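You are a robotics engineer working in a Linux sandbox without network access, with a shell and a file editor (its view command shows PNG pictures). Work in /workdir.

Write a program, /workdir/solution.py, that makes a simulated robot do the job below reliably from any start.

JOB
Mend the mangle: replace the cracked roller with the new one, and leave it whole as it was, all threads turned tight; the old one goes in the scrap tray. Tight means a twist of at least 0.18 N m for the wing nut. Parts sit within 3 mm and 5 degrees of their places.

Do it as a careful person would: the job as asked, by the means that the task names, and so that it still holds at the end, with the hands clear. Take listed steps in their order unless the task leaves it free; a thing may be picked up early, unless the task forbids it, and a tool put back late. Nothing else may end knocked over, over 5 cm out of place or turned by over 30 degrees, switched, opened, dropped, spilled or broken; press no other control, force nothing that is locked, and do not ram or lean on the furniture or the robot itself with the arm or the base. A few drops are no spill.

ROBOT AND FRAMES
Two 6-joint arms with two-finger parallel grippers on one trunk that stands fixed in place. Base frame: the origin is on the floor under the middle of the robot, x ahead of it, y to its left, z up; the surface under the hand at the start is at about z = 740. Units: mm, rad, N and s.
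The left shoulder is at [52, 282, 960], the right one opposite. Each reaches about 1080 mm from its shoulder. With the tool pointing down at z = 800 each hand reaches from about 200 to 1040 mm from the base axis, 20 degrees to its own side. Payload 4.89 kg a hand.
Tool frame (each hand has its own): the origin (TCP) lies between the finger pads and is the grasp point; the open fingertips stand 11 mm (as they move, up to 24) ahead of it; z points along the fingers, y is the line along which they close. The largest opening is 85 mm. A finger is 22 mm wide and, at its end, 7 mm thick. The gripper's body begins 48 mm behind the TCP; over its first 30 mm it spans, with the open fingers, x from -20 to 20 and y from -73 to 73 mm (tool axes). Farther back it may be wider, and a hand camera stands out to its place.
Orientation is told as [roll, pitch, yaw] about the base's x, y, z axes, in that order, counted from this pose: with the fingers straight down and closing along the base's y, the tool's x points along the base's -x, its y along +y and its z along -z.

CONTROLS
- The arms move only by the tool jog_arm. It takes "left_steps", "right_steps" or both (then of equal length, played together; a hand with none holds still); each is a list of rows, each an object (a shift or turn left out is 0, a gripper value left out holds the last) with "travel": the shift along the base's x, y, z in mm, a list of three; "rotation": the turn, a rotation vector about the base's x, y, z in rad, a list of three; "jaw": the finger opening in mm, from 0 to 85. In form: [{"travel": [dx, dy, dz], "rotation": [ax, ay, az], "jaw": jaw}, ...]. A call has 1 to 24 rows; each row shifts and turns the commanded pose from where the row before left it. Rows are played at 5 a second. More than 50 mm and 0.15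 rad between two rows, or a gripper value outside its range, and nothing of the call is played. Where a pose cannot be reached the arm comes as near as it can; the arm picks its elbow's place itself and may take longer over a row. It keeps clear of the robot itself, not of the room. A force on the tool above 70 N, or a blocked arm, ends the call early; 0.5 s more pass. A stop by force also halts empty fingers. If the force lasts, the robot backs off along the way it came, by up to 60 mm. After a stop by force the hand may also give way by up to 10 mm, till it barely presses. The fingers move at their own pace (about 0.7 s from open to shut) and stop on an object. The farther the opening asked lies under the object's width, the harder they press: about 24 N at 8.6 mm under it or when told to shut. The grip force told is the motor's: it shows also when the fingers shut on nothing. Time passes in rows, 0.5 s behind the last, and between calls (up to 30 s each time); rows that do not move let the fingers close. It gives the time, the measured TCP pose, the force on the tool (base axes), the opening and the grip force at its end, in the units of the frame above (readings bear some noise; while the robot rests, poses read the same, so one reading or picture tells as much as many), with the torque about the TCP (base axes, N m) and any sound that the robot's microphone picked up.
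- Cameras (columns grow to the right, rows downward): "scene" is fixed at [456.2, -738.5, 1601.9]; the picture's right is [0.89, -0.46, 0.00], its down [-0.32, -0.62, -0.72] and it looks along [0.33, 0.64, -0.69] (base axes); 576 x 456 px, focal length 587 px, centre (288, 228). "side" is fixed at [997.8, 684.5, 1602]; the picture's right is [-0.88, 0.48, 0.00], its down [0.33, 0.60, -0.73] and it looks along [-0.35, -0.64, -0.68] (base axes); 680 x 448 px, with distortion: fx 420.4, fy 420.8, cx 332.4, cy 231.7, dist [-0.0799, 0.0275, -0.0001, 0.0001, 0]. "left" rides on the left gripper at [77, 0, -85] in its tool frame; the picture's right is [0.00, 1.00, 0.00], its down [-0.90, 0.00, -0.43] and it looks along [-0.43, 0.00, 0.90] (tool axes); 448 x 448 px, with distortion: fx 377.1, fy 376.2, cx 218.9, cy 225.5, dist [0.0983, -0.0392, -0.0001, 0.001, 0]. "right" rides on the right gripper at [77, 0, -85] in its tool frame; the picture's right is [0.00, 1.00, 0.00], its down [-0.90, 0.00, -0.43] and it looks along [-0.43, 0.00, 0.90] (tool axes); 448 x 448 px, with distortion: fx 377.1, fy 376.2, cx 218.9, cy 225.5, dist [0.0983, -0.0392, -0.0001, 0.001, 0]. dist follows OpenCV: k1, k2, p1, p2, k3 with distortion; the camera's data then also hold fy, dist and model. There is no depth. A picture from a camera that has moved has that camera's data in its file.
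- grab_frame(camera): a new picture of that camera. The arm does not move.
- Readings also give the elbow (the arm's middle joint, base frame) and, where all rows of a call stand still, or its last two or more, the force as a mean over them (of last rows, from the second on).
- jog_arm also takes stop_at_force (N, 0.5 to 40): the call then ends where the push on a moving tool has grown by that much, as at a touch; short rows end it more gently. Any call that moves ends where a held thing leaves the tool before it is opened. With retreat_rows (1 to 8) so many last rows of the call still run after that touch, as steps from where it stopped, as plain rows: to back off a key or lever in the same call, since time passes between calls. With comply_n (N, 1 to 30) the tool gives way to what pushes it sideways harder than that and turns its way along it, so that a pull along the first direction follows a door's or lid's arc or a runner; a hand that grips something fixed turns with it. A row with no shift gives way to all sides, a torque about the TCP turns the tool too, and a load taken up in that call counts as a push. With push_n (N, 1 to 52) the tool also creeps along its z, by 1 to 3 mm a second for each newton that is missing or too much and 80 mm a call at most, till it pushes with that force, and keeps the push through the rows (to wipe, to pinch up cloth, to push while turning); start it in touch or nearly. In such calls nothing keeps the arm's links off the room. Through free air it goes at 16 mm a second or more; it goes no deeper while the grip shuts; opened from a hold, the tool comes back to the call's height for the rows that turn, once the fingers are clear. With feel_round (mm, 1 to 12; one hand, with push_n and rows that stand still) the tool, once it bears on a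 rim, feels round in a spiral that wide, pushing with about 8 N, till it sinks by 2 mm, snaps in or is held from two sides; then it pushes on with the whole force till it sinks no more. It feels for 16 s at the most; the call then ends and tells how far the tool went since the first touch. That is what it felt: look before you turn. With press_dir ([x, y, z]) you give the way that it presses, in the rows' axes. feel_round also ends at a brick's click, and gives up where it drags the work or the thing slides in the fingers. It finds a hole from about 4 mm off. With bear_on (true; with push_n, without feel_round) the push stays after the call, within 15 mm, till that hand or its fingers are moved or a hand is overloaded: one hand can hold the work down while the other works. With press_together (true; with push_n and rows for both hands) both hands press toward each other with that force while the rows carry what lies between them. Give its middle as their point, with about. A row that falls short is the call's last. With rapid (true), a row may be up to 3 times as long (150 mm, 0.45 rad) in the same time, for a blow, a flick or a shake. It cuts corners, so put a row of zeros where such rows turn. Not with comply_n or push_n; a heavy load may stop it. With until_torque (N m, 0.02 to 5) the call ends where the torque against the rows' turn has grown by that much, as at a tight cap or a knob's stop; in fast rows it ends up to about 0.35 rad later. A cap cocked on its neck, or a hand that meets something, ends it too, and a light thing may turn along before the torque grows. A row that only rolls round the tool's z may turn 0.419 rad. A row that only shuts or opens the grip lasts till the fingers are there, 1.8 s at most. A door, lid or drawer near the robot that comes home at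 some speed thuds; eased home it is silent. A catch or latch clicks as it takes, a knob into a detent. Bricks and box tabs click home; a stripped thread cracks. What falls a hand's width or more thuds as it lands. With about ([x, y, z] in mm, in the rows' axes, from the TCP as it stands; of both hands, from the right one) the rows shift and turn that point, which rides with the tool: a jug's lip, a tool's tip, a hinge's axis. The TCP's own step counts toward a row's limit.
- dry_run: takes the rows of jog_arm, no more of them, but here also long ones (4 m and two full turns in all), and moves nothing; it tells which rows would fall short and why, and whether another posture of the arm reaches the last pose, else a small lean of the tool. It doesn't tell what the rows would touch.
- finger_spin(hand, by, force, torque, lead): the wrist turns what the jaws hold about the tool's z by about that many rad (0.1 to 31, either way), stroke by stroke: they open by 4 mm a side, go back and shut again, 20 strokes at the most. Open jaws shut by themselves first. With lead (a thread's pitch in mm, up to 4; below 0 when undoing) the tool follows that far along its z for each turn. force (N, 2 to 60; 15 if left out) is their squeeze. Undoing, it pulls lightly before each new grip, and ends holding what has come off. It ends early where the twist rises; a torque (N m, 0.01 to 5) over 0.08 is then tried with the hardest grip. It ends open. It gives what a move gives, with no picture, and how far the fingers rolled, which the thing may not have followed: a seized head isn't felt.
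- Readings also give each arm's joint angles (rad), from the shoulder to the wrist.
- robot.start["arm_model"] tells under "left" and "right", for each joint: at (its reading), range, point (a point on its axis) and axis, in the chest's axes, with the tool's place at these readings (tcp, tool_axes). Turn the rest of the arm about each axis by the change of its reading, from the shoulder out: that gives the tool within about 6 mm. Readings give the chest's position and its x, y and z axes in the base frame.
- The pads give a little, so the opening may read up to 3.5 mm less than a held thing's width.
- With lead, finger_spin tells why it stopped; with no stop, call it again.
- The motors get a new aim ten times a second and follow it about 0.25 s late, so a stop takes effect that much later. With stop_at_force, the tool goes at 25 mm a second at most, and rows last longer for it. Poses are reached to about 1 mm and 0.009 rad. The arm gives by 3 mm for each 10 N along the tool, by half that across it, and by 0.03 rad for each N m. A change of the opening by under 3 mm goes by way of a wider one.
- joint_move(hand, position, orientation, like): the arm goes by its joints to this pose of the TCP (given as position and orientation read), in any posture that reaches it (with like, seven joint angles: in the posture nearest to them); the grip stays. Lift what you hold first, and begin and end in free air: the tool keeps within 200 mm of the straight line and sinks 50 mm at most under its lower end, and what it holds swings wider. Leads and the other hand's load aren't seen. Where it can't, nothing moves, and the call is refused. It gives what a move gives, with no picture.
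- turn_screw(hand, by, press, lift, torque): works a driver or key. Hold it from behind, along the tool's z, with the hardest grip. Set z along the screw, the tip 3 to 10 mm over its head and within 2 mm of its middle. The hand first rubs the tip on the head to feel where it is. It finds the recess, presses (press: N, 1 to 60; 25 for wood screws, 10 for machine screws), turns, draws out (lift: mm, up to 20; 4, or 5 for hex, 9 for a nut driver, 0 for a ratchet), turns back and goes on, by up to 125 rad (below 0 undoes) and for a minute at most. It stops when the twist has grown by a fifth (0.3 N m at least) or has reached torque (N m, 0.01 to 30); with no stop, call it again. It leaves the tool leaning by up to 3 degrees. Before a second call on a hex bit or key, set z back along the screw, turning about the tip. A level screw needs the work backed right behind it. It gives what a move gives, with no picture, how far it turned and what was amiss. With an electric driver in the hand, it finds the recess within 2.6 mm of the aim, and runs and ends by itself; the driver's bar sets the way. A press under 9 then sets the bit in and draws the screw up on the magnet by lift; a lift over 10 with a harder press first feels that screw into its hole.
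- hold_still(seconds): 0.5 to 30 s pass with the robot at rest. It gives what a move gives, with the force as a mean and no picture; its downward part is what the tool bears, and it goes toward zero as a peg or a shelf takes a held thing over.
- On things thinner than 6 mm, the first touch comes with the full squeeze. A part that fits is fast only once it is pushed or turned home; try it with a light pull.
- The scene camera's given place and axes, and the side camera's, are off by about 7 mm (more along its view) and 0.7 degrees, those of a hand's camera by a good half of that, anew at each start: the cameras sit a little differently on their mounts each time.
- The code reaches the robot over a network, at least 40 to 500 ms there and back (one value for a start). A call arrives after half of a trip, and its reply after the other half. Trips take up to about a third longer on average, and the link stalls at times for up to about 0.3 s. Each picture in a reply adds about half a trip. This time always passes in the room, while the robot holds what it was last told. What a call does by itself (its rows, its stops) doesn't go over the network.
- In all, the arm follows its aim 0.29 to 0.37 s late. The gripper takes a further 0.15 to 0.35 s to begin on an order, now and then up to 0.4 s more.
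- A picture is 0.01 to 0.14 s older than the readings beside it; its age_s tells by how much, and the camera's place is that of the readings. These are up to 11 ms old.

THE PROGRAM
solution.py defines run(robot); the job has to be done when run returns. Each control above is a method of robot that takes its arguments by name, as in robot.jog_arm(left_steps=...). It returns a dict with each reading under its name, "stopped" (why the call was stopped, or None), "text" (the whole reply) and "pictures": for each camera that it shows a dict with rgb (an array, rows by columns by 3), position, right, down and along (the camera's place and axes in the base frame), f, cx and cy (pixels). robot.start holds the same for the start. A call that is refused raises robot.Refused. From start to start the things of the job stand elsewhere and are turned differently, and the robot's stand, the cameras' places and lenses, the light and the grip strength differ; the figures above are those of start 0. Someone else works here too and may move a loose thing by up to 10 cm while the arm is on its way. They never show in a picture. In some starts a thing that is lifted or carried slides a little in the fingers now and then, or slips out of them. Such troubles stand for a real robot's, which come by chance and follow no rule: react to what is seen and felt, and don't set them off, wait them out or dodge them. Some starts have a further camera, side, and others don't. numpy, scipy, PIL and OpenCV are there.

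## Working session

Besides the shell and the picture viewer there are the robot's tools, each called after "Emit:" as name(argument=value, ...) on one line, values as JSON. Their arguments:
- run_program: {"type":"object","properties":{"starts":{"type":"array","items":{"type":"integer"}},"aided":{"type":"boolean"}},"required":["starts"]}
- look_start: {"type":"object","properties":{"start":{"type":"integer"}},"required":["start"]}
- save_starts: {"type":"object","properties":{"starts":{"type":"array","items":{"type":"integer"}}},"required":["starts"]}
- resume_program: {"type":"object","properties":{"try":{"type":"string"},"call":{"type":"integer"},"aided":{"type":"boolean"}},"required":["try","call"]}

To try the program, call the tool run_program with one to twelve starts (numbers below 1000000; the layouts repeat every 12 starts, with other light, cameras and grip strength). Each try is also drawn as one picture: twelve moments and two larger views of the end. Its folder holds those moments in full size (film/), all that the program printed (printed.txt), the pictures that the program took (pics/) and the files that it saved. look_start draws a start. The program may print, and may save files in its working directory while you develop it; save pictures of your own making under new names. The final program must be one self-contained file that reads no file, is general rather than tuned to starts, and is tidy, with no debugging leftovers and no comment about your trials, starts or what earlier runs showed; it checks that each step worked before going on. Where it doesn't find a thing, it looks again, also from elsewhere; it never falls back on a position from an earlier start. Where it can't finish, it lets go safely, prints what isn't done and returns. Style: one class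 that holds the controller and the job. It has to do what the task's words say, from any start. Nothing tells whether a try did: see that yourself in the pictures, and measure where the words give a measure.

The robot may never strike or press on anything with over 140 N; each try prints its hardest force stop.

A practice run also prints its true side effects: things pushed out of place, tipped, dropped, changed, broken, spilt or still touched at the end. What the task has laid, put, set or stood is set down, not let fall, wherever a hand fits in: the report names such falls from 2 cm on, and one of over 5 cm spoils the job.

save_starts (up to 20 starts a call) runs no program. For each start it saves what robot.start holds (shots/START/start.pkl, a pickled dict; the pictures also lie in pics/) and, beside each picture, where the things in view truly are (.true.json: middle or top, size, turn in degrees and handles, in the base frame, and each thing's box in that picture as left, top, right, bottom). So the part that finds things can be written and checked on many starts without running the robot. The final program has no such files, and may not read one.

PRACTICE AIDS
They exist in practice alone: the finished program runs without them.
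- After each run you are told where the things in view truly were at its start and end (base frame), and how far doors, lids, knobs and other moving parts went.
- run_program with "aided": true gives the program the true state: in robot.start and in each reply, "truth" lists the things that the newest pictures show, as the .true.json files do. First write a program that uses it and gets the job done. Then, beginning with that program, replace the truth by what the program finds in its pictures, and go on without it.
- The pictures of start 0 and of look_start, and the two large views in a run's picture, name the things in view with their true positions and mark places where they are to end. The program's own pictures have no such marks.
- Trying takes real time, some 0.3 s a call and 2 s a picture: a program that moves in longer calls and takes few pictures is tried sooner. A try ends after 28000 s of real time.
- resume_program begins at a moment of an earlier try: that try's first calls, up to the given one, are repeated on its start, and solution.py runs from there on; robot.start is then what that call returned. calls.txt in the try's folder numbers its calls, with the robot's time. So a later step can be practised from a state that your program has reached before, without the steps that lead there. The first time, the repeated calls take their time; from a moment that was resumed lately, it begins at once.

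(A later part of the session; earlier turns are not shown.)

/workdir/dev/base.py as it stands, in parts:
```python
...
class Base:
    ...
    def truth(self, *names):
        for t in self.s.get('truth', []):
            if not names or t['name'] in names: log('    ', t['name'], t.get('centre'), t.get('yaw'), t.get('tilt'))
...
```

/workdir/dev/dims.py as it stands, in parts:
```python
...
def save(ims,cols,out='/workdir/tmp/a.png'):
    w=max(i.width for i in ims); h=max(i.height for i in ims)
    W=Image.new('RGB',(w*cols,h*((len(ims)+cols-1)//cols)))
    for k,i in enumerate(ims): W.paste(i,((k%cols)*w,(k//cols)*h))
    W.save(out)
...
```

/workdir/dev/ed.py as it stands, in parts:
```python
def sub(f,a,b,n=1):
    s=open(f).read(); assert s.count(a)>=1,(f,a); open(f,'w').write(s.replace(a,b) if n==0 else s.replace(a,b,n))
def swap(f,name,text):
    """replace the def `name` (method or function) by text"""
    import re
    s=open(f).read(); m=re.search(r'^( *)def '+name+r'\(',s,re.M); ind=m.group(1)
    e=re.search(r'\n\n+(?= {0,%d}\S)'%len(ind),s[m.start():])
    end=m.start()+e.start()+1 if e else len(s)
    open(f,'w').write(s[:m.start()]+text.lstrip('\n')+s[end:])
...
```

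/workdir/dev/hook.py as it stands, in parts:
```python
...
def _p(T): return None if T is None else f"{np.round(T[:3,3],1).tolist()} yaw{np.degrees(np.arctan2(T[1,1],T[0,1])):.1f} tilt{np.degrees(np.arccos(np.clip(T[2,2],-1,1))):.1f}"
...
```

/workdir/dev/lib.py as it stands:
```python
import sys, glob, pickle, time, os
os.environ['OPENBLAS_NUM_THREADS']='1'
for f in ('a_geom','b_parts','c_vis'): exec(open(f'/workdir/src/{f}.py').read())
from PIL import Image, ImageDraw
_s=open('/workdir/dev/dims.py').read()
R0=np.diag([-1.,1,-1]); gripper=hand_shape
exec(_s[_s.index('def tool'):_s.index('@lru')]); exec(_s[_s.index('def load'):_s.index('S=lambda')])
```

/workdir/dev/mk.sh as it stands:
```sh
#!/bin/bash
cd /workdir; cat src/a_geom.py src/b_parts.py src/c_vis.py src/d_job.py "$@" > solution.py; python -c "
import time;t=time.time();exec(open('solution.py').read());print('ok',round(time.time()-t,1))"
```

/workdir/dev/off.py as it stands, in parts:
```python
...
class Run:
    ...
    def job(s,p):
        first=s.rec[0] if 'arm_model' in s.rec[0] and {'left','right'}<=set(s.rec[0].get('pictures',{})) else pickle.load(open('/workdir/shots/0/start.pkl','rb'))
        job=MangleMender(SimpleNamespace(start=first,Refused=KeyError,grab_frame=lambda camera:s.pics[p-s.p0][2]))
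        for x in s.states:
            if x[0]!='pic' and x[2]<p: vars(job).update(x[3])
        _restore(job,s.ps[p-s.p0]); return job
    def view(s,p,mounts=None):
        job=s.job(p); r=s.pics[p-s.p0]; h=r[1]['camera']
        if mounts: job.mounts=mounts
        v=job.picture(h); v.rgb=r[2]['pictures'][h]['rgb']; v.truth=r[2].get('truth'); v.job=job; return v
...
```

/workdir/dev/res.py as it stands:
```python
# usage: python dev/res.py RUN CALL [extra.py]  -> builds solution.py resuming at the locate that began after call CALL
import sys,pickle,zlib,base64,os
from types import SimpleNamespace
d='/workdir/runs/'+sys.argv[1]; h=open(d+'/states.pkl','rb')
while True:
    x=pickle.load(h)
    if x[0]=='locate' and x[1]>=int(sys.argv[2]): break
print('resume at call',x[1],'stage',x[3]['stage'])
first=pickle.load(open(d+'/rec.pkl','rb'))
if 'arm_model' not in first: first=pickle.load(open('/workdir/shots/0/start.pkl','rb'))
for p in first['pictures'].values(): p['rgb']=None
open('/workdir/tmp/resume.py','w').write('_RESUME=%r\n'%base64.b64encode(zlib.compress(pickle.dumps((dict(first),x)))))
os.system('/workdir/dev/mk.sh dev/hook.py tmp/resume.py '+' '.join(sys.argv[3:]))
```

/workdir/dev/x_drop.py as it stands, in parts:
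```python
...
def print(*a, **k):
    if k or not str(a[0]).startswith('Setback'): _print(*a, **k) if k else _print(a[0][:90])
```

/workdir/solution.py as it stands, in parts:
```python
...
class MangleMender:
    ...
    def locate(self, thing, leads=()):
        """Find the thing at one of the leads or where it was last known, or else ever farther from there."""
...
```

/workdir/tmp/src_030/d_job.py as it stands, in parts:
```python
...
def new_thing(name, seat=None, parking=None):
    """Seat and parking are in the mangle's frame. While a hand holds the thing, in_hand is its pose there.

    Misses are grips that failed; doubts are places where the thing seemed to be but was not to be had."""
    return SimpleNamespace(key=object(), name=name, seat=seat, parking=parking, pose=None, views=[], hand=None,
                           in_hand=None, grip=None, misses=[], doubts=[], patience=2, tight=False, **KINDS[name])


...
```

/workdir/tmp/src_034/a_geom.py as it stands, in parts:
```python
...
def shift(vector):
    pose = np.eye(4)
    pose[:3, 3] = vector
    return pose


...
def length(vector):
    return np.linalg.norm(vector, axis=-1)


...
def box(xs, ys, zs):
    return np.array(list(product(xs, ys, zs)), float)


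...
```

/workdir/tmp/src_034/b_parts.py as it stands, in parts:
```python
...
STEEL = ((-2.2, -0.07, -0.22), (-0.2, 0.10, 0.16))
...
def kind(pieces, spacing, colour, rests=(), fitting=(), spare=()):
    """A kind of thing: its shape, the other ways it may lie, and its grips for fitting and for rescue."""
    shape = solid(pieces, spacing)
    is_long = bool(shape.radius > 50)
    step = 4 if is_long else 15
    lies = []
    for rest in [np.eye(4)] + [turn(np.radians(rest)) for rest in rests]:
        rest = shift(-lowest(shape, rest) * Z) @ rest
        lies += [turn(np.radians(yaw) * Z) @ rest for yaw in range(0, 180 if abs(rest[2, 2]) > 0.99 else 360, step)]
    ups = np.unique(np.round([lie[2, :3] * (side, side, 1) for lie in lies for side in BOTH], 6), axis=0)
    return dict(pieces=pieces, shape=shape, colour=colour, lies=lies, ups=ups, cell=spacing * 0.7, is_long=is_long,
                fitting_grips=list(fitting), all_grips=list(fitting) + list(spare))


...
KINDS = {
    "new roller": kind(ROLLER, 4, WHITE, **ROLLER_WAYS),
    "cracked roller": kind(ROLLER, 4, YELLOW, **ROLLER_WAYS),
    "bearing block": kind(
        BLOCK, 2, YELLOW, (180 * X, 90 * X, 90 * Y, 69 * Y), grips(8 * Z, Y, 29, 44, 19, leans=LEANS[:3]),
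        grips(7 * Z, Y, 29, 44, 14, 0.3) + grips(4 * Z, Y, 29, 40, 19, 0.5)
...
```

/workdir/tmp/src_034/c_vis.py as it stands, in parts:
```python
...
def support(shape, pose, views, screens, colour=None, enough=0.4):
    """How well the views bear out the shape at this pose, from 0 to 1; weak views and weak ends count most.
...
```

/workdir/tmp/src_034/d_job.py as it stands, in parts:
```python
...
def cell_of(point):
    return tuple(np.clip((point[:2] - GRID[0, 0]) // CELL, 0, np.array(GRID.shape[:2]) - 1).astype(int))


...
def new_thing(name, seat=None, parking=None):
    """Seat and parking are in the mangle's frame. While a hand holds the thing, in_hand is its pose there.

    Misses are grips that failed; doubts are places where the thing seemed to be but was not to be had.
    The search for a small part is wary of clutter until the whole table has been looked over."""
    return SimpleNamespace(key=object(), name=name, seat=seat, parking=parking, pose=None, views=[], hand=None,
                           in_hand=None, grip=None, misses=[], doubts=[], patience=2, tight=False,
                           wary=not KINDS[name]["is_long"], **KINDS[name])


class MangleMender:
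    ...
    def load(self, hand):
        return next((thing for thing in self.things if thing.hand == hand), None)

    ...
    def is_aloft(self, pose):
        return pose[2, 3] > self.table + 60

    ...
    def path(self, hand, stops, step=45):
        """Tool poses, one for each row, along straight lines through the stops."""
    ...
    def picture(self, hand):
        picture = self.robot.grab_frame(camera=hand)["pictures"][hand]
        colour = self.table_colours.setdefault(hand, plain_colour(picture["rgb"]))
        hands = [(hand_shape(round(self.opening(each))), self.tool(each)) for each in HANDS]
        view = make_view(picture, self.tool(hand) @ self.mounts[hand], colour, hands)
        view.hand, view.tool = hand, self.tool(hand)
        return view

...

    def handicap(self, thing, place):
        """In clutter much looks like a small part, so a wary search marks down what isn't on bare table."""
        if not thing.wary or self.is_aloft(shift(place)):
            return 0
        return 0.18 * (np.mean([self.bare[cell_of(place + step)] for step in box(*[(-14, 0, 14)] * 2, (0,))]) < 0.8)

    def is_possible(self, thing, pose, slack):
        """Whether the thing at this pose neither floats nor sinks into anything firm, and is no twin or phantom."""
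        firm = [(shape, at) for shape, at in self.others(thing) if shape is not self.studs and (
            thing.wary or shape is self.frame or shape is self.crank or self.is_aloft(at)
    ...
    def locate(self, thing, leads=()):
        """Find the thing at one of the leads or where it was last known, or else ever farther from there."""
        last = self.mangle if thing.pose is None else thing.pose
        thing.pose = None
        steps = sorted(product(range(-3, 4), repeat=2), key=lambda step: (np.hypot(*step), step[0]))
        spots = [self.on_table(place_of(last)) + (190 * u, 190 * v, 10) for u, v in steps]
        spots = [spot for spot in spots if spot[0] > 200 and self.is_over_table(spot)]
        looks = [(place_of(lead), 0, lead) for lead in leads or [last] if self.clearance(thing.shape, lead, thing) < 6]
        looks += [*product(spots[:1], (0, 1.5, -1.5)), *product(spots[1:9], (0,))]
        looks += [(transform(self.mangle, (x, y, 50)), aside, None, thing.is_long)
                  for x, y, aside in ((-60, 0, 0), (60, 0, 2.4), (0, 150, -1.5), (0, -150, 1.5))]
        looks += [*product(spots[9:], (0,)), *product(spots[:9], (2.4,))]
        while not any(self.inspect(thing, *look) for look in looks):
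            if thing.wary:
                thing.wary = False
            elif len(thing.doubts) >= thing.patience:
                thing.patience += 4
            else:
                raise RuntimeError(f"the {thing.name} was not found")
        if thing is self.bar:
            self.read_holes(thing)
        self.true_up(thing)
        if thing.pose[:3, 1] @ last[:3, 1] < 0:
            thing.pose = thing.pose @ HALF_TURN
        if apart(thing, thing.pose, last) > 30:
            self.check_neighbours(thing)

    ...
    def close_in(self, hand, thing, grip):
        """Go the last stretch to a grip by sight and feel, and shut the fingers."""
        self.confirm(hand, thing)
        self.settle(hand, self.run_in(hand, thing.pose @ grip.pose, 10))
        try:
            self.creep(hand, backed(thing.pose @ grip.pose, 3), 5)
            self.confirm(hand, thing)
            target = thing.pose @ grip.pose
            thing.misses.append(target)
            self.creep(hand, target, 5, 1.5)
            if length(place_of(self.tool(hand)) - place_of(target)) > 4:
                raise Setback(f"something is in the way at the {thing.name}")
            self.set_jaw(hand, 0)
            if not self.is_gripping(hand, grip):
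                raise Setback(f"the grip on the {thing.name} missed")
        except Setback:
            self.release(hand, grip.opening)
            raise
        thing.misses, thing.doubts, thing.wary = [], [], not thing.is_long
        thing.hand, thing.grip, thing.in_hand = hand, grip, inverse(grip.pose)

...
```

```bash
cd /workdir && export OMP_NUM_THREADS=1 && cat > dev/t_margin.py <<'E'
exec(open('dev/off.py').read())
import re,glob,collections
true=collections.defaultdict(list); ph=[]; long_=[]
for d in sorted(glob.glob('runs/02[5-9]_start*')+glob.glob('runs/03[0-8]_start*')):
    try: L=open(d+'/log.txt').read().split('\n')
    except Exception: continue
    bare=None
    with open(d+'/states.pkl','rb') as h:
        try:
            while True:
                x=pickle.load(h)
                if x[0]=='locate': bare=x[3]['bare']; break
        except Exception: continue
    ep=[]
    for l in L:
        m=re.match(r'\s+rank p(\d+) (\d) (.*)',l)
        if m: ep.append((int(m[1]),int(m[2]),eval(m[3]))); continue
        m=re.match(r'.* locate (\w+ \w+) (\[.*?\])',l)
        if m:
            pos=np.array(eval(m[2]))
            if m[1] in('wing nut','bearing block'):
                hits=0
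                for p,nv,rk in ep:
                    t=[r for r in rk if length(np.array(r[1])-pos)<15]
                    if t: true[m[1],bool(pos[2]>800),nv].append(t[0][0]); hits+=nv==3 and t[0][0]<=0.5
                    for r in rk[:1]:
                        q=np.array(r[1],float)
                        if length(q-pos)>40 and q[2]<800 and np.mean([bare[cell_of(q+s)] for s in box(*[(-14,0,14)]*2,(0,))])>=0.8: ph.append((r[0],nv,m[1],d[5:],p,r[1]))
                if hits: long_.append((d[5:],m[1],pos.round().tolist(),int(hits),ep[0][0],ep[-1][0]))
            ep=[]
        elif 'see_to' in l or 'SETBACK' in l: ep=[]
for k,v in sorted(true.items()): print(k,len(v),np.percentile(v,[0,1,5,20,50]))
for x in long_: print(x)
for nv in (1,2,3):
    print(nv,sum(p[1]==nv for p in ph))
    for p in sorted([p for p in ph if p[1]==nv],reverse=True)[:7]: print('  ',p)
E
python dev/t_margin.py
```

```text
('bearing block', False, 1) 556 [0.3  0.34 0.52 0.79 0.86]
('bearing block', False, 2) 139 [0.35 0.38 0.4  0.51 0.74]
('bearing block', False, 3) 31 [0.39 0.39 0.4  0.43 0.58]
('bearing block', True, 1) 442 [0.39 0.5  0.52 0.69 0.76]
('bearing block', True, 2) 57 [0.52 0.53 0.54 0.57 0.59]
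('bearing block', True, 3) 32 [0.5  0.51 0.54 0.56 0.6 ]
('wing nut', False, 1) 556 [0.31 0.4  0.5  0.61 0.72]
('wing nut', False, 2) 169 [0.32 0.33 0.46 0.53 0.62]
('wing nut', False, 3) 69 [0.36 0.41 0.47 0.53 0.57]
('wing nut', True, 1) 436 [0.35 0.53 0.58 0.63 0.7 ]
('wing nut', True, 2) 48 [0.54 0.55 0.59 0.63 0.66]
('wing nut', True, 3) 4 [0.59 0.59 0.59 0.59 0.59]
('025_start62', 'bearing block', [717.0, 208.0, 754.0], 2, 78, 87)
('025_start62', 'bearing block', [717.0, 209.0, 754.0], 1, 93, 101)
('025_start62', 'bearing block', [717.0, 207.0, 754.0], 2, 103, 111)
('025_start62', 'bearing block', [718.0, 210.0, 754.0], 1, 121, 129)
('025_start62', 'bearing block', [716.0, 209.0, 754.0], 1, 131, 136)
('025_start62', 'bearing block', [717.0, 208.0, 754.0], 2, 138, 146)
('025_start62', 'bearing block', [718.0, 209.0, 754.0], 2, 154, 163)
('025_start69', 'wing nut', [754.0, 12.0, 751.0], 2, 163, 173)
('030_start126', 'bearing block', [928.0, -430.0, 754.0], 1, 108, 116)
('030_start131', 'wing nut', [649.0, -164.0, 747.0], 1, 114, 118)
('032_start129', 'wing nut', [739.0, -17.0, 756.0], 1, 25, 30)
('033_start138', 'wing nut', [876.0, -371.0, 751.0], 1, 142, 147)
('033_start138', 'wing nut', [675.0, -404.0, 751.0], 1, 351, 355)
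('038_start176', 'wing nut', [549.0, 410.0, 751.0], 2, 28, 35)
('038_start176', 'bearing block', [694.0, 37.0, 869.0], 1, 50, 54)
('038_start176', 'wing nut', [549.0, 411.0, 751.0], 2, 106, 113)
1 48
   (0.82, 1, 'wing nut', '030_start120', 28, [678, 378, 750])
   (0.76, 1, 'wing nut', '025_start69', 166, [815, -10, 751])
   (0.75, 1, 'bearing block', '025_start61', 99, [893, -135, 759])
   (0.74, 1, 'wing nut', '030_start130', 29, [816, 488, 751])
   (0.72, 1, 'wing nut', '032_start129', 359, [1180, 338, 751])
   (0.69, 1, 'wing nut', '025_start65', 196, [590, -52, 747])
   (0.69, 1, 'bearing block', '030_start123', 73, [640, -50, 753])
2 11
   (0.53, 2, 'wing nut', '032_start129', 35, [619, 560, 751])
   (0.53, 2, 'wing nut', '026_start78', 27, [810, 214, 753])
   (0.5, 2, 'wing nut', '030_start129', 41, [620, 560, 751])
   (0.43, 2, 'wing nut', '033_start138', 269, [748, -293, 754])
   (0.41, 2, 'wing nut', '033_start138', 271, [780, -349, 750])
   (0.39, 2, 'wing nut', '033_start138', 155, [772, -337, 753])
   (0.36, 2, 'wing nut', '033_start138', 297, [561, -77, 758])
3 1
   (0.44, 3, 'wing nut', '026_start78', 28, [799, 215, 766])
```

```bash
cd /workdir && export OMP_NUM_THREADS=1 && python - <<'E'
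exec(open('dev/ed.py').read())
sub(B,'''                fitting_grips=list(fitting), all_grips=list(fitting) + list(spare))''','''                wary=0 if is_long else 2, fitting_grips=list(fitting), all_grips=list(fitting) + list(spare))''')
sub(D,'''    The search for a small part is wary of clutter until the whole table has been looked over."""''','''    Wary counts the rounds over the whole table that are left before a search trusts what it sees in clutter."""''')
sub(D,'''misses=[], doubts=[], patience=2, tight=False,
                           wary=not KINDS[name]["is_long"], **KINDS[name])''','''misses=[], doubts=[], patience=2, tight=False, **KINDS[name])''')
swap(D,'handicap','''    def handicap(self, thing, place):
        """In clutter much looks like a small part, so a wary search marks down what isn't on bare table.

        Its last round lets fainter matches pass."""
        if not thing.wary or self.is_aloft(shift(place)):
            return 0
        bare = np.mean([self.bare[cell_of(place + step)] for step in box((-14, 0, 14), (-14, 0, 14), (0,))])
        return 0.18 * (bare < 0.8) - 0.08 * (thing.wary == 1)
''')
sub(D,'''                thing.wary = False''','''                thing.wary -= 1''')
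sub(D,'''thing.wary = [], [], not thing.is_long''','''thing.wary = [], [], KINDS[thing.name]["wary"]''')
E
diff tmp/src_034/d_job.py src/d_job.py; awk 'length>120' src/*.py
python - <<'E'
exec(open('dev/off.py').read())
r=Run('038_start176')
import copy
orig={p:r.pics[p-r.p0][2]['pictures']['left']['rgb'].copy() for p in range(28,36)}
for sg in (0,0.8,1.1,1.4,1.7):
    for p in orig: r.pics[p-r.p0][2]['pictures']['left']['rgb']=cv2.GaussianBlur(orig[p],(0,0),sg) if sg else orig[p]
    vs={p:r.view(p) for p in orig}; job=r.job(36); nut=job.nuts[0]
    print(sg,[round(float(support(nut.shape,nut.pose,[vs[p]],[],STEEL)),2) for p in orig])
E
grep -n "see_to wing nut screw_on" runs/038_start176/log.txt
```

```text
58c58
<     The search for a small part is wary of clutter until the whole table has been looked over."""
---
>     Wary counts the rounds over the whole table that are left before a search trusts what it sees in clutter."""
60,61c60
<                            in_hand=None, grip=None, misses=[], doubts=[], patience=2, tight=False,
<                            wary=not KINDS[name]["is_long"], **KINDS[name])
---
>                            in_hand=None, grip=None, misses=[], doubts=[], patience=2, tight=False, **KINDS[name])
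431c430,432
<         """In clutter much looks like a small part, so a wary search marks down what isn't on bare table."""
---
>         """In clutter much looks like a small part, so a wary search marks down what isn't on bare table.
> 
>         Its last round lets fainter matches pass."""
434c435,436
<         return 0.18 * (np.mean([self.bare[cell_of(place + step)] for step in box(*[(-14, 0, 14)] * 2, (0,))]) < 0.8)
---
>         bare = np.mean([self.bare[cell_of(place + step)] for step in box((-14, 0, 14), (-14, 0, 14), (0,))])
>         return 0.18 * (bare < 0.8) - 0.08 * (thing.wary == 1)
551c553
<                 thing.wary = False
---
>                 thing.wary -= 1
724c726
<         thing.misses, thing.doubts, thing.wary = [], [], not thing.is_long
---
>         thing.misses, thing.doubts, thing.wary = [], [], KINDS[thing.name]["wary"]
0 [0.5, 0.37, 0.5, 0.43, 0.33, 0.54, 0.65, 0.61]
0.8 [0.42, 0.29, 0.42, 0.38, 0.26, 0.47, 0.57, 0.53]
1.1 [0.35, 0.24, 0.37, 0.29, 0.21, 0.41, 0.48, 0.46]
1.4 [0.26, 0.19, 0.31, 0.2, 0.17, 0.33, 0.37, 0.37]
1.7 [0.19, 0.15, 0.26, 0.14, 0.13, 0.26, 0.3, 0.28]
229:== 1205s c609 p105 cpu114 see_to wing nut screw_on
256:== 1438s c718 p118 cpu128 see_to wing nut screw_on
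```

```bash
cd /workdir && export OMP_NUM_THREADS=1 && python - <<'E'
import glob,cv2,numpy as np,re
res={}
for d in sorted(glob.glob('runs/02[3-9]_start*')+glob.glob('runs/03[0345 7]_start*')):
    s=int(d.split('start')[1])
    for h in('left','right'):
        fs=sorted(glob.glob(f'{d}/pics/0*_{h}.png'))[1:4]
        if len(fs)<3: continue
        v=[];n=[]
        for f in fs:
            g=cv2.imread(f).astype(np.float32).mean(2)
            def gr(x): return np.hypot(cv2.Sobel(x,-1,1,0),cv2.Sobel(x,-1,0,1))
            a,b=gr(g),gr(cv2.GaussianBlur(g,(0,0),2))
            v.append(np.percentile(a,99.5)/np.percentile(b,99.5)); n.append(np.median(np.abs(g-cv2.GaussianBlur(g,(0,0),1.5))))
        res[s,h]=(np.mean(v),np.mean(n))
a=np.array(list(res.values())); print(len(a),np.percentile(a,[0,2,5,10,25,50,75,100],axis=0).T.round(2)); print(res[176,'left'],res[176,'right'])
print([(k,round(float(v[0]),2)) for k,v in sorted(res.items(),key=lambda x:x[1])[:12]])
E
```

```text
256 [[1.68 1.76 1.81 1.85 2.02 2.18 2.41 2.85]
 [0.55 0.56 0.57 0.57 0.59 0.61 0.64 0.87]]
(np.float32(1.7872876), np.float32(0.63099843)) (np.float32(1.8932122), np.float32(0.60028076))
[((169, 'right'), 1.68), ((65, 'right'), 1.69), ((155, 'left'), 1.71), ((143, 'left'), 1.75), ((87, 'left'), 1.76), ((115, 'right'), 1.76), ((81, 'right'), 1.77), ((152, 'right'), 1.78), ((141, 'left'), 1.79), ((176, 'left'), 1.79), ((156, 'right'), 1.79), ((137, 'right'), 1.79)]
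```

```bash
cd /workdir && cat > dev/x_blur.py <<'E'
def _extra(job):
    for t in job.things: t.wary = KINDS[t.name]['wary']
    def blurred(picture, *a):
        return _make_view(dict(picture, rgb=cv2.GaussianBlur(picture['rgb'], (0, 0), 1.0)) if job.stage == 12 else picture, *a)
    globals()['make_view'] = blurred
_make_view = make_view
E
python dev/res.py 038_start176 609 dev/x_blur.py
```

```text
ok 0.4
resume at call 609 stage 12
```

Emit:
resume_program(try="038_start176", call=609, aided=true)

```text
start 176: the program ran to its end; ended at 1712 s after 233 calls; force stops 0; side effects: none; picture: runs/039_start176/film.png
truly, at the start (base frame, mm): new roller middle [692.0, 486.0, 761.0], turned -32.0 degrees; bearing block middle [694.0, 262.0, 870.0], turned -90.0 degrees; bearing block middle [694.0, 38.0, 870.0], turned -90.0 degrees; leaf spring middle [694.0, 150.0, 902.0], turned -90.0 degrees; top bar middle [694.0, 150.0, 923.0], turned -90.0 degrees; wing nut middle [676.0, 262.0, 942.0], turned -90.0 degrees; wing nut middle [712.0, 38.0, 942.0], turned -90.0 degrees; cracked roller middle [694.0, 150.0, 843.0], turned -90.0 degrees; scrap top [824.0, -160.0, 744.0], turned -90.0 degrees
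truly, at the end (base frame, mm): new roller middle [693.0, 152.0, 842.0], turned -90.0 degrees; bearing block middle [695.0, 39.0, 869.0], turned -90.0 degrees; top bar middle [694.0, 150.0, 923.0], turned -90.0 degrees; wing nut middle [676.0, 262.0, 942.0], turned 54.0 degrees; wing nut middle [712.0, 38.0, 942.0], turned -102.0 degrees; cracked roller middle [825.0, -161.0, 765.0], turned -90.0 degrees; scrap top [824.0, -160.0, 744.0], turned -90.0 degrees
truly, parts that move: mangle crank turns from 0 (shut) to 360 (open) degrees: 0 at the start, 0 to 0 on the way, 0 at the end
Setback: the wing nut slipped.
The mangle is mended.
```

```bash
cd /workdir && grep -E "rank|locate|confirm|measure_load|SETBACK|tighten" runs/039_start176/log.txt | grep -v '\[\]$' | sed -E 's/^ +//; s/cpu[0-9]+ //; s/\), \(.*//; s/yaw[-0-9.]+ tilt[0-9.]+//g; s/err.*true//' | cut -c1-90 | head -70
```

```text
rank p106 1 [(0.43, [549, 410, 751], 0)]
rank p106 1 [(0.43, [549, 410, 751], 0
rank p107 2 [(0.35, [549, 410, 749], 1
rank p108 1 [(0.43, [548, 410, 752], 3
rank p109 2 [(0.36, [549, 411, 750], 2
rank p110 1 [(0.54, [549, 411, 751], 2
rank p111 2 [(0.5, [549, 410, 751], 1
rank p112 3 [(0.55, [549, 411, 751], 0
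1246s c630 p112 locate wing nut [549.4, 410.6, 751.2]    sup 0.18
1252s c634 p113 confirm wing nut [549.4, 410.5, 751.2]    sup 0.61
1260s c639 p114 confirm wing nut [549.4, 410.5, 751.2]    sup 0.68
1274s c647 p116 measure_load wing nut [676.4, 262.4, 962.2]    sup 0.22
tighten True [-0.08, 0.05, 0.4] 4.5 27.8
rank p117 1 [(0.6, [676, 262, 942], 1)]
rank p117 1 [(0.61, [675, 262, 943], 3
rank p118 2 [(0.62, [676, 262, 941], 1)]
1440s c715 p118 locate wing nut [676.0, 262.1, 942.3]    sup 0.00
rank p119 1 [(0.77, [590, -200, 751], 0)]
1448s c719 p119 locate wing nut [590.1, -199.7, 751.2]    sup 0.77
1453s c723 p120 confirm wing nut [590.3, -199.7, 751.2]    sup 0.78
1458s c726 p121 confirm wing nut [590.4, -199.7, 751.2]    sup 0.79
SETBACK 1468s c731 p121 lower_into_seat wing nut the wing nut slipped
rank p122 1 [(0.68, [590, -199, 752], 4
rank p123 2 [(0.65, [591, -199, 750], 0
1484s c740 p123 locate wing nut [591.3, -199.2, 751.2]    sup 0.22
1488s c744 p124 confirm wing nut [591.2, -199.3, 751.2]    sup 0.72
1496s c749 p125 confirm wing nut [591.3, -199.3, 751.2]    sup 0.78
1510s c757 p127 measure_load wing nut [712.6, 39.2, 963.2]    sup 0.70
tighten True [-0.21, -0.02, 0.49] 4.4 27.5
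rank p128 1 [(0.61, [712, 37, 943], 1)]
rank p128 1 [(0.65, [712, 37, 942], 3
rank p129 2 [(0.6, [712, 37, 942], 3
rank p130 3 [(0.63, [712, 37, 942], 1
1696s c834 p130 locate wing nut [712.1, 38.1, 942.4]    sup 0.00
rank p131 1 [(0.89, [825, -161, 766], 0
1705s c838 p131 locate cracked roller [824.6, -161.5, 765.0]    sup 0.89
rank p132 1 [(0.72, [825, -160, 740], 0
1709s c841 p132 locate scrap tray [824.6, -159.7, 740.0]    sup 0.72
```

```bash
cd /workdir && export OMP_NUM_THREADS=1 && python - <<'E'
exec(open('dev/off.py').read())
r=Run('038_start176')
job=r.job(28); nut=job.nuts[0]; truth=r.job(36).nuts[0].pose
nut.pose=truth.copy(); nut.wary=2
vs=[r.view(p) for p in (28,29,30)]; given={}
def look(*a,**k):
    n=given[nut.wary]=given.get(nut.wary,0)+1
    return vs[n-1] if n<=3 else None
job.look=look; job.locate(nut)
print('looks asked per round',given,'found with wary',nut.wary,_p(nut.pose),'ref',_p(truth))
r=Run('033_start138')
for ps,pos in (((143,144,145),None),):
    pass
import re
best=[]
for l in open(r.dir+'/log.txt').read().split('\n')[246:306]:
    m=re.match(r'\s+rank p(\d+) ([23]) (.*)',l)
    if m and eval(m[3]): best.append((int(m[1]),int(m[2]),eval(m[3])[0][:2]))
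print('look-alikes in 138, raw marks:',best)
E
dev/mk.sh && cp solution.py tmp/final_040.py && md5sum solution.py && grep -c -i -E "pickle|truth|_log" solution.py
```

```text
looks asked per round {2: 43, 1: 3} found with wary 1 [549.6, 410.7, 751.2] yaw89.6 tilt0.0 ref [549.1, 410.5, 751.2] yaw90.0 tilt0.0
look-alikes in 138, raw marks: [(108, 2, (0.47, [874, -369, 751])), (109, 3, (0.46, [876, -373, 749])), (110, 2, (0.55, [876, -358, 749])), (111, 3, (0.45, [874, -358, 751])), (113, 2, (0.35, [875, -365, 752])), (116, 2, (0.47, [876, -362, 751])), (118, 2, (0.36, [875, -348, 752])), (120, 2, (0.36, [374, -394, 751])), (126, 2, (0.36, [925, -468, 767])), (128, 2, (0.44, [369, -522, 747])), (129, 3, (0.37, [371, -512, 744])), (131, 2, (0.44, [383, -156, 752])), (132, 3, (0.42, [377, -146, 749])), (133, 2, (0.42, [373, -130, 754])), (135, 2, (0.37, [973, -504, 752])), (136, 2, (0.52, [921, -466, 771])), (137, 3, (0.51, [921, -466, 771])), (143, 2, (0.47, [876, -374, 751])), (144, 3, (0.43, [875, -374, 751])), (146, 2, (0.63, [876, -371, 751]))]
ok 0.6
e22bf779d1c1abef51bdbfb4c1c3c7ac  solution.py
0
```

Emit:
run_program(starts=[180,181,182,183,184,185,186,187,188,189,190,191])

```text
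start 180: the program ran to its end; ended at 3429 s after 1812 calls; force stops 0; side effects: none; picture: runs/040_start180/film.png
truly, at the start (base frame, mm): new roller middle [727.0, 363.0, 765.0], turned 6.0 degrees; bearing block middle [744.0, 112.0, 870.0], turned -90.0 degrees; bearing block middle [744.0, -112.0, 870.0], turned -90.0 degrees; leaf spring middle [744.0, 0.0, 902.0], turned -90.0 degrees; top bar middle [744.0, 0.0, 923.0], turned -90.0 degrees; wing nut middle [726.0, 112.0, 942.0], turned -90.0 degrees; wing nut middle [762.0, -112.0, 942.0], turned -90.0 degrees; cracked roller middle [744.0, 0.0, 843.0], turned -90.0 degrees; scrap top [874.0, -310.0, 744.0], turned -90.0 degrees
truly, at the end (base frame, mm): new roller middle [745.0, 1.0, 842.0], turned -90.0 degrees; bearing block middle [745.0, 111.0, 869.0], turned -90.0 degrees; bearing block middle [745.0, -112.0, 869.0], turned -90.0 degrees; leaf spring middle [745.0, 1.0, 901.0], turned -90.0 degrees; top bar middle [743.0, -1.0, 923.0], turned -90.0 degrees; wing nut middle [726.0, 112.0, 942.0], turned 40.0 degrees; wing nut middle [762.0, -112.0, 942.0], turned -109.0 degrees; cracked roller middle [872.0, -311.0, 764.0], turned -90.0 degrees; scrap top [874.0, -310.0, 744.0], turned -90.0 degrees
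truly, parts that move: mangle crank turns from 0 (shut) to 360 (open) degrees: 0 at the start, 0 to 0 on the way, 0 at the end
Setback: the wing nut slipped.
Setback: the cracked roller slipped.
Setback: something is in the way of the right hand.
Setback: something is in the way at the wing nut.
Setback: something is in the way at the wing nut.
The mangle is mended.

start 181: the program ran to its end; ended at 1408 s after 690 calls; force stops 0; side effects: none; picture: runs/040_start181/film.png
truly, at the start (base frame, mm): new roller middle [749.0, 163.0, 761.0], turned -20.0 degrees; bearing block middle [794.0, 62.0, 870.0], turned -90.0 degrees; bearing block middle [794.0, -162.0, 870.0], turned -90.0 degrees; leaf spring middle [794.0, -50.0, 902.0], turned -90.0 degrees; top bar middle [794.0, -50.0, 923.0], turned -90.0 degrees; wing nut middle [776.0, 62.0, 942.0], turned -90.0 degrees; wing nut middle [812.0, -162.0, 942.0], turned -90.0 degrees; cracked roller middle [794.0, -50.0, 843.0], turned -90.0 degrees; scrap top [924.0, -360.0, 744.0], turned -90.0 degrees
truly, at the end (base frame, mm): new roller middle [794.0, -49.0, 842.0], turned -90.0 degrees; bearing block middle [795.0, 61.0, 869.0], turned -90.0 degrees; bearing block middle [795.0, -162.0, 869.0], turned -90.0 degrees; leaf spring middle [793.0, -51.0, 901.0], turned -90.0 degrees; top bar middle [794.0, -50.0, 923.0], turned -90.0 degrees; wing nut middle [776.0, 62.0, 942.0], turned 37.0 degrees; wing nut middle [812.0, -162.0, 942.0], turned -121.0 degrees; cracked roller middle [923.0, -361.0, 765.0], turned -90.0 degrees; scrap top [924.0, -360.0, 744.0], turned -90.0 degrees
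truly, parts that move: mangle crank turns from 0 (shut) to 360 (open) degrees: 0 at the start, 0 to 0 on the way, 0 at the end
The mangle is mended.

start 182: the program ran to its end; ended at 1348 s after 705 calls; force stops 0; side effects: none; picture: runs/040_start182/film.png
truly, at the start (base frame, mm): new roller middle [718.0, 373.0, 761.0], turned 105.0 degrees; bearing block middle [794.0, 162.0, 870.0], turned -90.0 degrees; bearing block middle [794.0, -62.0, 870.0], turned -90.0 degrees; leaf spring middle [794.0, 50.0, 902.0], turned -90.0 degrees; top bar middle [794.0, 50.0, 923.0], turned -90.0 degrees; wing nut middle [776.0, 162.0, 942.0], turned -90.0 degrees; wing nut middle [812.0, -62.0, 942.0], turned -90.0 degrees; cracked roller middle [794.0, 50.0, 843.0], turned -90.0 degrees; scrap top [924.0, -260.0, 744.0], turned -90.0 degrees
truly, at the end (base frame, mm): new roller middle [795.0, 51.0, 843.0], turned 90.0 degrees; bearing block middle [794.0, 161.0, 870.0], turned -90.0 degrees; bearing block middle [794.0, -62.0, 870.0], turned -90.0 degrees; leaf spring middle [793.0, 52.0, 902.0], turned -90.0 degrees; top bar middle [794.0, 51.0, 923.0], turned -90.0 degrees; wing nut middle [776.0, 162.0, 942.0], turned 44.0 degrees; wing nut middle [812.0, -62.0, 942.0], turned -112.0 degrees; cracked roller middle [925.0, -260.0, 765.0], turned -90.0 degrees; scrap top [924.0, -260.0, 744.0], turned -90.0 degrees
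truly, parts that move: mangle crank turns from 0 (shut) to 360 (open) degrees: 0 at the start, 0 to 0 on the way, 0 at the end
Setback: the leaf spring is no longer where it was.
The mangle is mended.

start 183: the program ran to its end; ended at 1320 s after 697 calls; force stops 0; side effects: none; picture: runs/040_start183/film.png
truly, at the start (base frame, mm): new roller middle [1000.0, 303.0, 765.0], turned -24.0 degrees; bearing block middle [794.0, 62.0, 870.0], turned -90.0 degrees; bearing block middle [794.0, -162.0, 870.0], turned -90.0 degrees; leaf spring middle [794.0, -50.0, 902.0], turned -90.0 degrees; top bar middle [794.0, -50.0, 923.0], turned -90.0 degrees; wing nut middle [776.0, 62.0, 942.0], turned -90.0 degrees; wing nut middle [812.0, -162.0, 942.0], turned -90.0 degrees; cracked roller middle [794.0, -50.0, 843.0], turned -90.0 degrees; scrap top [924.0, -360.0, 744.0], turned -90.0 degrees
truly, at the end (base frame, mm): new roller middle [794.0, -49.0, 842.0], turned -90.0 degrees; bearing block middle [794.0, -162.0, 869.0], turned -91.0 degrees; leaf spring middle [795.0, -51.0, 901.0], turned -90.0 degrees; top bar middle [794.0, -50.0, 923.0], turned -90.0 degrees; wing nut middle [776.0, 62.0, 942.0], turned 32.0 degrees; wing nut middle [812.0, -162.0, 942.0], turned -114.0 degrees; cracked roller middle [923.0, -359.0, 765.0], turned -90.0 degrees; scrap top [924.0, -360.0, 744.0], turned -90.0 degrees
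truly, parts that move: mangle crank turns from 0 (shut) to 360 (open) degrees: 0 at the start, 0 to 0 on the way, 0 at the end
The mangle is mended.

start 184: the program ran to its end; ended at 1555 s after 730 calls; force stops 0; side effects: none; picture: runs/040_start184/film.png
truly, at the start (base frame, mm): new roller middle [941.0, 333.0, 761.0], turned -80.0 degrees; bearing block middle [744.0, 62.0, 870.0], turned -90.0 degrees; bearing block middle [744.0, -162.0, 870.0], turned -90.0 degrees; leaf spring middle [744.0, -50.0, 902.0], turned -90.0 degrees; top bar middle [744.0, -50.0, 923.0], turned -90.0 degrees; wing nut middle [726.0, 62.0, 942.0], turned -90.0 degrees; wing nut middle [762.0, -162.0, 942.0], turned -90.0 degrees; cracked roller middle [744.0, -50.0, 843.0], turned -90.0 degrees; scrap top [874.0, -360.0, 744.0], turned -90.0 degrees
truly, at the end (base frame, mm): new roller middle [743.0, -50.0, 842.0], turned -90.0 degrees; bearing block middle [744.0, -162.0, 869.0], turned -90.0 degrees; leaf spring middle [744.0, -50.0, 901.0], turned -90.0 degrees; top bar middle [744.0, -50.0, 923.0], turned -90.0 degrees; wing nut middle [726.0, 62.0, 942.0], turned 31.0 degrees; wing nut middle [762.0, -162.0, 942.0], turned -115.0 degrees; cracked roller middle [873.0, -358.0, 765.0], turned -90.0 degrees; scrap top [874.0, -360.0, 744.0], turned -90.0 degrees
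truly, parts that move: mangle crank turns from 0 (shut) to 360 (open) degrees: 0 at the start, 0 to 0 on the way, 0 at the end
The mangle is mended.

start 185: the program ran to its end; ended at 1503 s after 708 calls; force stops 0; side effects: none; picture: runs/040_start185/film.png
truly, at the start (base frame, mm): new roller middle [850.0, 205.0, 761.0], turned -111.0 degrees; bearing block middle [694.0, 262.0, 870.0], turned -90.0 degrees; bearing block middle [694.0, 38.0, 870.0], turned -90.0 degrees; top bar middle [694.0, 150.0, 923.0], turned -90.0 degrees; wing nut middle [676.0, 262.0, 942.0], turned -90.0 degrees; wing nut middle [712.0, 38.0, 942.0], turned -90.0 degrees; cracked roller middle [694.0, 150.0, 843.0], turned -90.0 degrees; scrap top [824.0, -160.0, 744.0], turned -90.0 degrees
truly, at the end (base frame, mm): new roller middle [695.0, 150.0, 842.0], turned -90.0 degrees; bearing block middle [694.0, 262.0, 869.0], turned -90.0 degrees; bearing block middle [694.0, 37.0, 869.0], turned -90.0 degrees; top bar middle [694.0, 151.0, 923.0], turned -90.0 degrees; wing nut middle [676.0, 262.0, 942.0], turned 55.0 degrees; wing nut middle [712.0, 38.0, 942.0], turned -100.0 degrees; cracked roller middle [825.0, -162.0, 765.0], turned -90.0 degrees; scrap top [824.0, -160.0, 744.0], turned -90.0 degrees
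truly, parts that move: mangle crank turns from 0 (shut) to 360 (open) degrees: 0 at the start, 0 to 0 on the way, 0 at the end
The mangle is mended.

start 186: the program ran to its end; ended at 1436 s after 712 calls; force stops 0; side effects: none; picture: runs/040_start186/film.png
truly, at the start (base frame, mm): new roller middle [724.0, 155.0, 761.0], turned 35.0 degrees; bearing block middle [794.0, 62.0, 870.0], turned -90.0 degrees; bearing block middle [794.0, -162.0, 870.0], turned -90.0 degrees; leaf spring middle [794.0, -50.0, 902.0], turned -90.0 degrees; top bar middle [794.0, -50.0, 923.0], turned -90.0 degrees; wing nut middle [776.0, 62.0, 942.0], turned -90.0 degrees; wing nut middle [812.0, -162.0, 942.0], turned -90.0 degrees; cracked roller middle [794.0, -50.0, 843.0], turned -90.0 degrees; scrap top [924.0, -360.0, 744.0], turned -90.0 degrees
truly, at the end (base frame, mm): new roller middle [795.0, -50.0, 842.0], turned 90.0 degrees; bearing block middle [794.0, 61.0, 869.0], turned -90.0 degrees; bearing block middle [794.0, -163.0, 869.0], turned -90.0 degrees; leaf spring middle [794.0, -50.0, 901.0], turned -90.0 degrees; top bar middle [795.0, -49.0, 923.0], turned -90.0 degrees; wing nut middle [776.0, 62.0, 942.0], turned 35.0 degrees; wing nut middle [812.0, -162.0, 942.0], turned -113.0 degrees; cracked roller middle [923.0, -359.0, 765.0], turned -90.0 degrees; scrap top [924.0, -360.0, 744.0], turned -90.0 degrees
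truly, parts that move: mangle crank turns from 0 (shut) to 360 (open) degrees: 0 at the start, 0 to 0 on the way, 0 at the end
The mangle is mended.

start 187: the program ran to its end; ended at 1452 s after 737 calls; force stops 0; side effects: none; picture: runs/040_start187/film.png
truly, at the start (base frame, mm): new roller middle [754.0, 267.0, 761.0], turned 60.0 degrees; bearing block middle [594.0, 38.0, 870.0], turned -90.0 degrees; top bar middle [594.0, 150.0, 923.0], turned -90.0 degrees; wing nut middle [576.0, 262.0, 942.0], turned -90.0 degrees; wing nut middle [612.0, 38.0, 942.0], turned -90.0 degrees; cracked roller middle [594.0, 150.0, 843.0], turned -90.0 degrees; scrap top [724.0, -160.0, 744.0], turned -90.0 degrees; mangle crank middle [594.0, 141.0, 798.0], turned to 0.0 degrees (shut 0.0, open 360.0)
truly, at the end (base frame, mm): new roller middle [593.0, 151.0, 843.0], turned 90.0 degrees; bearing block middle [594.0, 38.0, 870.0], turned -90.0 degrees; top bar middle [594.0, 150.0, 923.0], turned -90.0 degrees; wing nut middle [576.0, 262.0, 942.0], turned 55.0 degrees; wing nut middle [612.0, 38.0, 942.0], turned -95.0 degrees; cracked roller middle [722.0, -161.0, 765.0], turned -90.0 degrees; scrap top [724.0, -160.0, 744.0], turned -90.0 degrees
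truly, parts that move: mangle crank turns from 0 (shut) to 360 (open) degrees: 0 at the start, 0 to 0 on the way, 0 at the end
Setback: the bearing block is no longer where it was.
Setback: the bearing block slipped.
The mangle is mended.

start 188: the program ran to its end; ended at 1535 s after 722 calls; force stops 0; side effects: none; picture: runs/040_start188/film.png
truly, at the start (base frame, mm): new roller middle [693.0, 486.0, 761.0], turned -32.0 degrees; bearing block middle [694.0, 262.0, 870.0], turned -90.0 degrees; bearing block middle [694.0, 38.0, 870.0], turned -90.0 degrees; leaf spring middle [694.0, 150.0, 902.0], turned -90.0 degrees; top bar middle [694.0, 150.0, 923.0], turned -90.0 degrees; wing nut middle [676.0, 262.0, 942.0], turned -90.0 degrees; wing nut middle [712.0, 38.0, 942.0], turned -90.0 degrees; cracked roller middle [694.0, 150.0, 843.0], turned -90.0 degrees; scrap top [824.0, -160.0, 744.0], turned -90.0 degrees; mangle crank middle [694.0, 141.0, 798.0], turned to 0.0 degrees (shut 0.0, open 360.0)
truly, at the end (base frame, mm): new roller middle [693.0, 150.0, 842.0], turned -90.0 degrees; bearing block middle [694.0, 261.0, 869.0], turned -90.0 degrees; bearing block middle [695.0, 38.0, 869.0], turned -90.0 degrees; top bar middle [694.0, 150.0, 923.0], turned -90.0 degrees; wing nut middle [676.0, 262.0, 942.0], turned 57.0 degrees; wing nut middle [712.0, 38.0, 942.0], turned -101.0 degrees; cracked roller middle [823.0, -160.0, 765.0], turned -90.0 degrees; scrap top [824.0, -160.0, 744.0], turned -90.0 degrees
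truly, parts that move: mangle crank turns from 0 (shut) to 360 (open) degrees: 0 at the start, 0 to 0 on the way, 0 at the end
Setback: the bearing block slipped.
The mangle is mended.

start 189: the program ran to its end; ended at 1343 s after 708 calls; force stops 0; side effects: none; picture: runs/040_start189/film.png
truly, at the start (base frame, mm): new roller middle [776.0, 452.0, 764.0], turned -166.0 degrees; bearing block middle [744.0, 262.0, 870.0], turned -90.0 degrees; bearing block middle [744.0, 38.0, 870.0], turned -90.0 degrees; leaf spring middle [744.0, 150.0, 902.0], turned -90.0 degrees; top bar middle [744.0, 150.0, 923.0], turned -90.0 degrees; wing nut middle [726.0, 262.0, 942.0], turned -90.0 degrees; wing nut middle [762.0, 38.0, 942.0], turned -90.0 degrees; cracked roller middle [744.0, 150.0, 843.0], turned -90.0 degrees; scrap top [874.0, -160.0, 744.0], turned -90.0 degrees; mangle crank middle [744.0, 141.0, 798.0], turned to 0.0 degrees (shut 0.0, open 360.0)
truly, at the end (base frame, mm): new roller middle [745.0, 151.0, 842.0], turned -90.0 degrees; bearing block middle [744.0, 262.0, 869.0], turned -90.0 degrees; bearing block middle [744.0, 38.0, 869.0], turned -90.0 degrees; top bar middle [745.0, 150.0, 923.0], turned -90.0 degrees; wing nut middle [726.0, 262.0, 942.0], turned 55.0 degrees; wing nut middle [762.0, 38.0, 942.0], turned -101.0 degrees; cracked roller middle [873.0, -161.0, 765.0], turned -90.0 degrees; scrap top [874.0, -160.0, 744.0], turned -90.0 degrees
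truly, parts that move: mangle crank turns from 0 (shut) to 360 (open) degrees: 0 at the start, 0 to 0 on the way, 0 at the end
The mangle is mended.

start 190: the program ran to its end; ended at 1896 s after 1026 calls; force stops 0; side effects: none; picture: runs/040_start190/film.png
truly, at the start (base frame, mm): new roller middle [880.0, 469.0, 764.0], turned 0.0 degrees; bearing block middle [794.0, 262.0, 870.0], turned -90.0 degrees; bearing block middle [794.0, 38.0, 870.0], turned -90.0 degrees; leaf spring middle [794.0, 150.0, 902.0], turned -90.0 degrees; top bar middle [794.0, 150.0, 923.0], turned -90.0 degrees; wing nut middle [776.0, 262.0, 942.0], turned -90.0 degrees; wing nut middle [812.0, 38.0, 942.0], turned -90.0 degrees; cracked roller middle [794.0, 150.0, 843.0], turned -90.0 degrees; scrap top [924.0, -160.0, 744.0], turned -90.0 degrees
truly, at the end (base frame, mm): new roller middle [794.0, 151.0, 842.0], turned -90.0 degrees; bearing block middle [794.0, 262.0, 869.0], turned -90.0 degrees; bearing block middle [795.0, 38.0, 869.0], turned -90.0 degrees; top bar middle [795.0, 150.0, 923.0], turned -90.0 degrees; wing nut middle [776.0, 262.0, 942.0], turned 54.0 degrees; wing nut middle [812.0, 38.0, 942.0], turned -141.0 degrees; cracked roller middle [920.0, -161.0, 765.0], turned -90.0 degrees; scrap top [924.0, -160.0, 744.0], turned -90.0 degrees
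truly, parts that move: mangle crank turns from 0 (shut) to 360 (open) degrees: 0 at the start, 0 to 0.2 on the way, 0.2 at the end
Setback: the bearing block slipped.
Setback: the bearing block is no longer where it was.
Setback: something is in the way under the bearing block.
Setback: the leaf spring slipped.
Setback: the wing nut slipped.
Setback: the wing nut slipped.
Setback: the wing nut slipped.
Setback: the wing nut is no longer where it was.
Setback: the right arm was held up.
Setback: the wing nut slipped.
The mangle is mended.

start 191: the program ran to its end; ended at 1441 s after 785 calls; force stops 0; side effects: none; picture: runs/040_start191/film.png
truly, at the start (base frame, mm): new roller middle [817.0, 290.0, 760.0], turned 93.0 degrees; bearing block middle [744.0, 162.0, 870.0], turned -90.0 degrees; bearing block middle [744.0, -62.0, 870.0], turned -90.0 degrees; leaf spring middle [744.0, 50.0, 902.0], turned -90.0 degrees; top bar middle [744.0, 50.0, 923.0], turned -90.0 degrees; wing nut middle [726.0, 162.0, 942.0], turned -90.0 degrees; wing nut middle [762.0, -62.0, 942.0], turned -90.0 degrees; cracked roller middle [744.0, 50.0, 843.0], turned -90.0 degrees; scrap top [874.0, -260.0, 744.0], turned -90.0 degrees
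truly, at the end (base frame, mm): new roller middle [744.0, 50.0, 842.0], turned 90.0 degrees; bearing block middle [745.0, -62.0, 869.0], turned -90.0 degrees; leaf spring middle [743.0, 50.0, 901.0], turned -90.0 degrees; top bar middle [744.0, 50.0, 923.0], turned -90.0 degrees; wing nut middle [726.0, 162.0, 942.0], turned 44.0 degrees; wing nut middle [762.0, -62.0, 942.0], turned -105.0 degrees; cracked roller middle [873.0, -261.0, 764.0], turned -90.0 degrees; scrap top [874.0, -260.0, 744.0], turned -90.0 degrees
truly, parts that move: mangle crank turns from 0 (shut) to 360 (open) degrees: 0 at the start, 0 to 0 on the way, -0 at the end
Setback: the leaf spring slipped.
Setback: the cracked roller slipped.
Setback: the leaf spring slipped.
The mangle is mended.
```

```bash
cd /workdir && cp -r src tmp/src_040 && python - <<'E'
from PIL import Image, ImageDraw
import glob,json,os,numpy as np
def pics(s): return sorted(glob.glob(f'runs/040_start{s}/pics/*.png'),key=lambda f:int(os.path.basename(f).split('_')[0]))
ims=[]
for s,lo in ((180,0),(190,0)):
    fs=[]
    for f in pics(s):
        try: j=json.load(open(f[:-4]+'.json'))
        except Exception: continue
        j=j.get('camera',j) if isinstance(j.get('camera'),dict) else j
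        p=j.get('position') or j.get('position_mm')
        if p[2]<900: fs.append((f,np.round(p).astype(int).tolist()))
    print(s,len(pics(s)),[(os.path.basename(f)[:-4],p) for f,p in fs[-10:]])
    ims+=[(s,f) for f,_ in fs[-7:]]
out=Image.new('RGB',(256*7,256*2))
for i,(s,f) in enumerate(ims):
    im=Image.open(f).convert('RGB').resize((256,256)); ImageDraw.Draw(im).text((4,4),f'{s} {os.path.basename(f)}',fill=(255,0,0)); out.paste(im,(256*(i%7),256*(i//7)))
out.save('tmp/a.png')
E
```

```text
180 384 [('1368_left', [972, 463, 858]), ('1659_right', [856, -142, 881]), ('1663_right', [867, -144, 836]), ('1697_right', [858, -130, 880]), ('1702_right', [868, -139, 838]), ('1747_right', [847, -126, 880]), ('1752_right', [861, -125, 832]), ('1770_right', [476, -366, 809]), ('1775_right', [516, -359, 776]), ('1801_right', [589, -293, 866])]
190 155 [('629_left', [630, 226, 858]), ('658_left', [519, 225, 847]), ('687_left', [640, 445, 862]), ('782_left', [689, -126, 864]), ('807_left', [681, -69, 861]), ('832_left', [681, -85, 864]), ('928_right', [765, -88, 852]), ('948_right', [673, -174, 878]), ('973_left', [670, -127, 864]), ('997_left', [668, -129, 864])]
```

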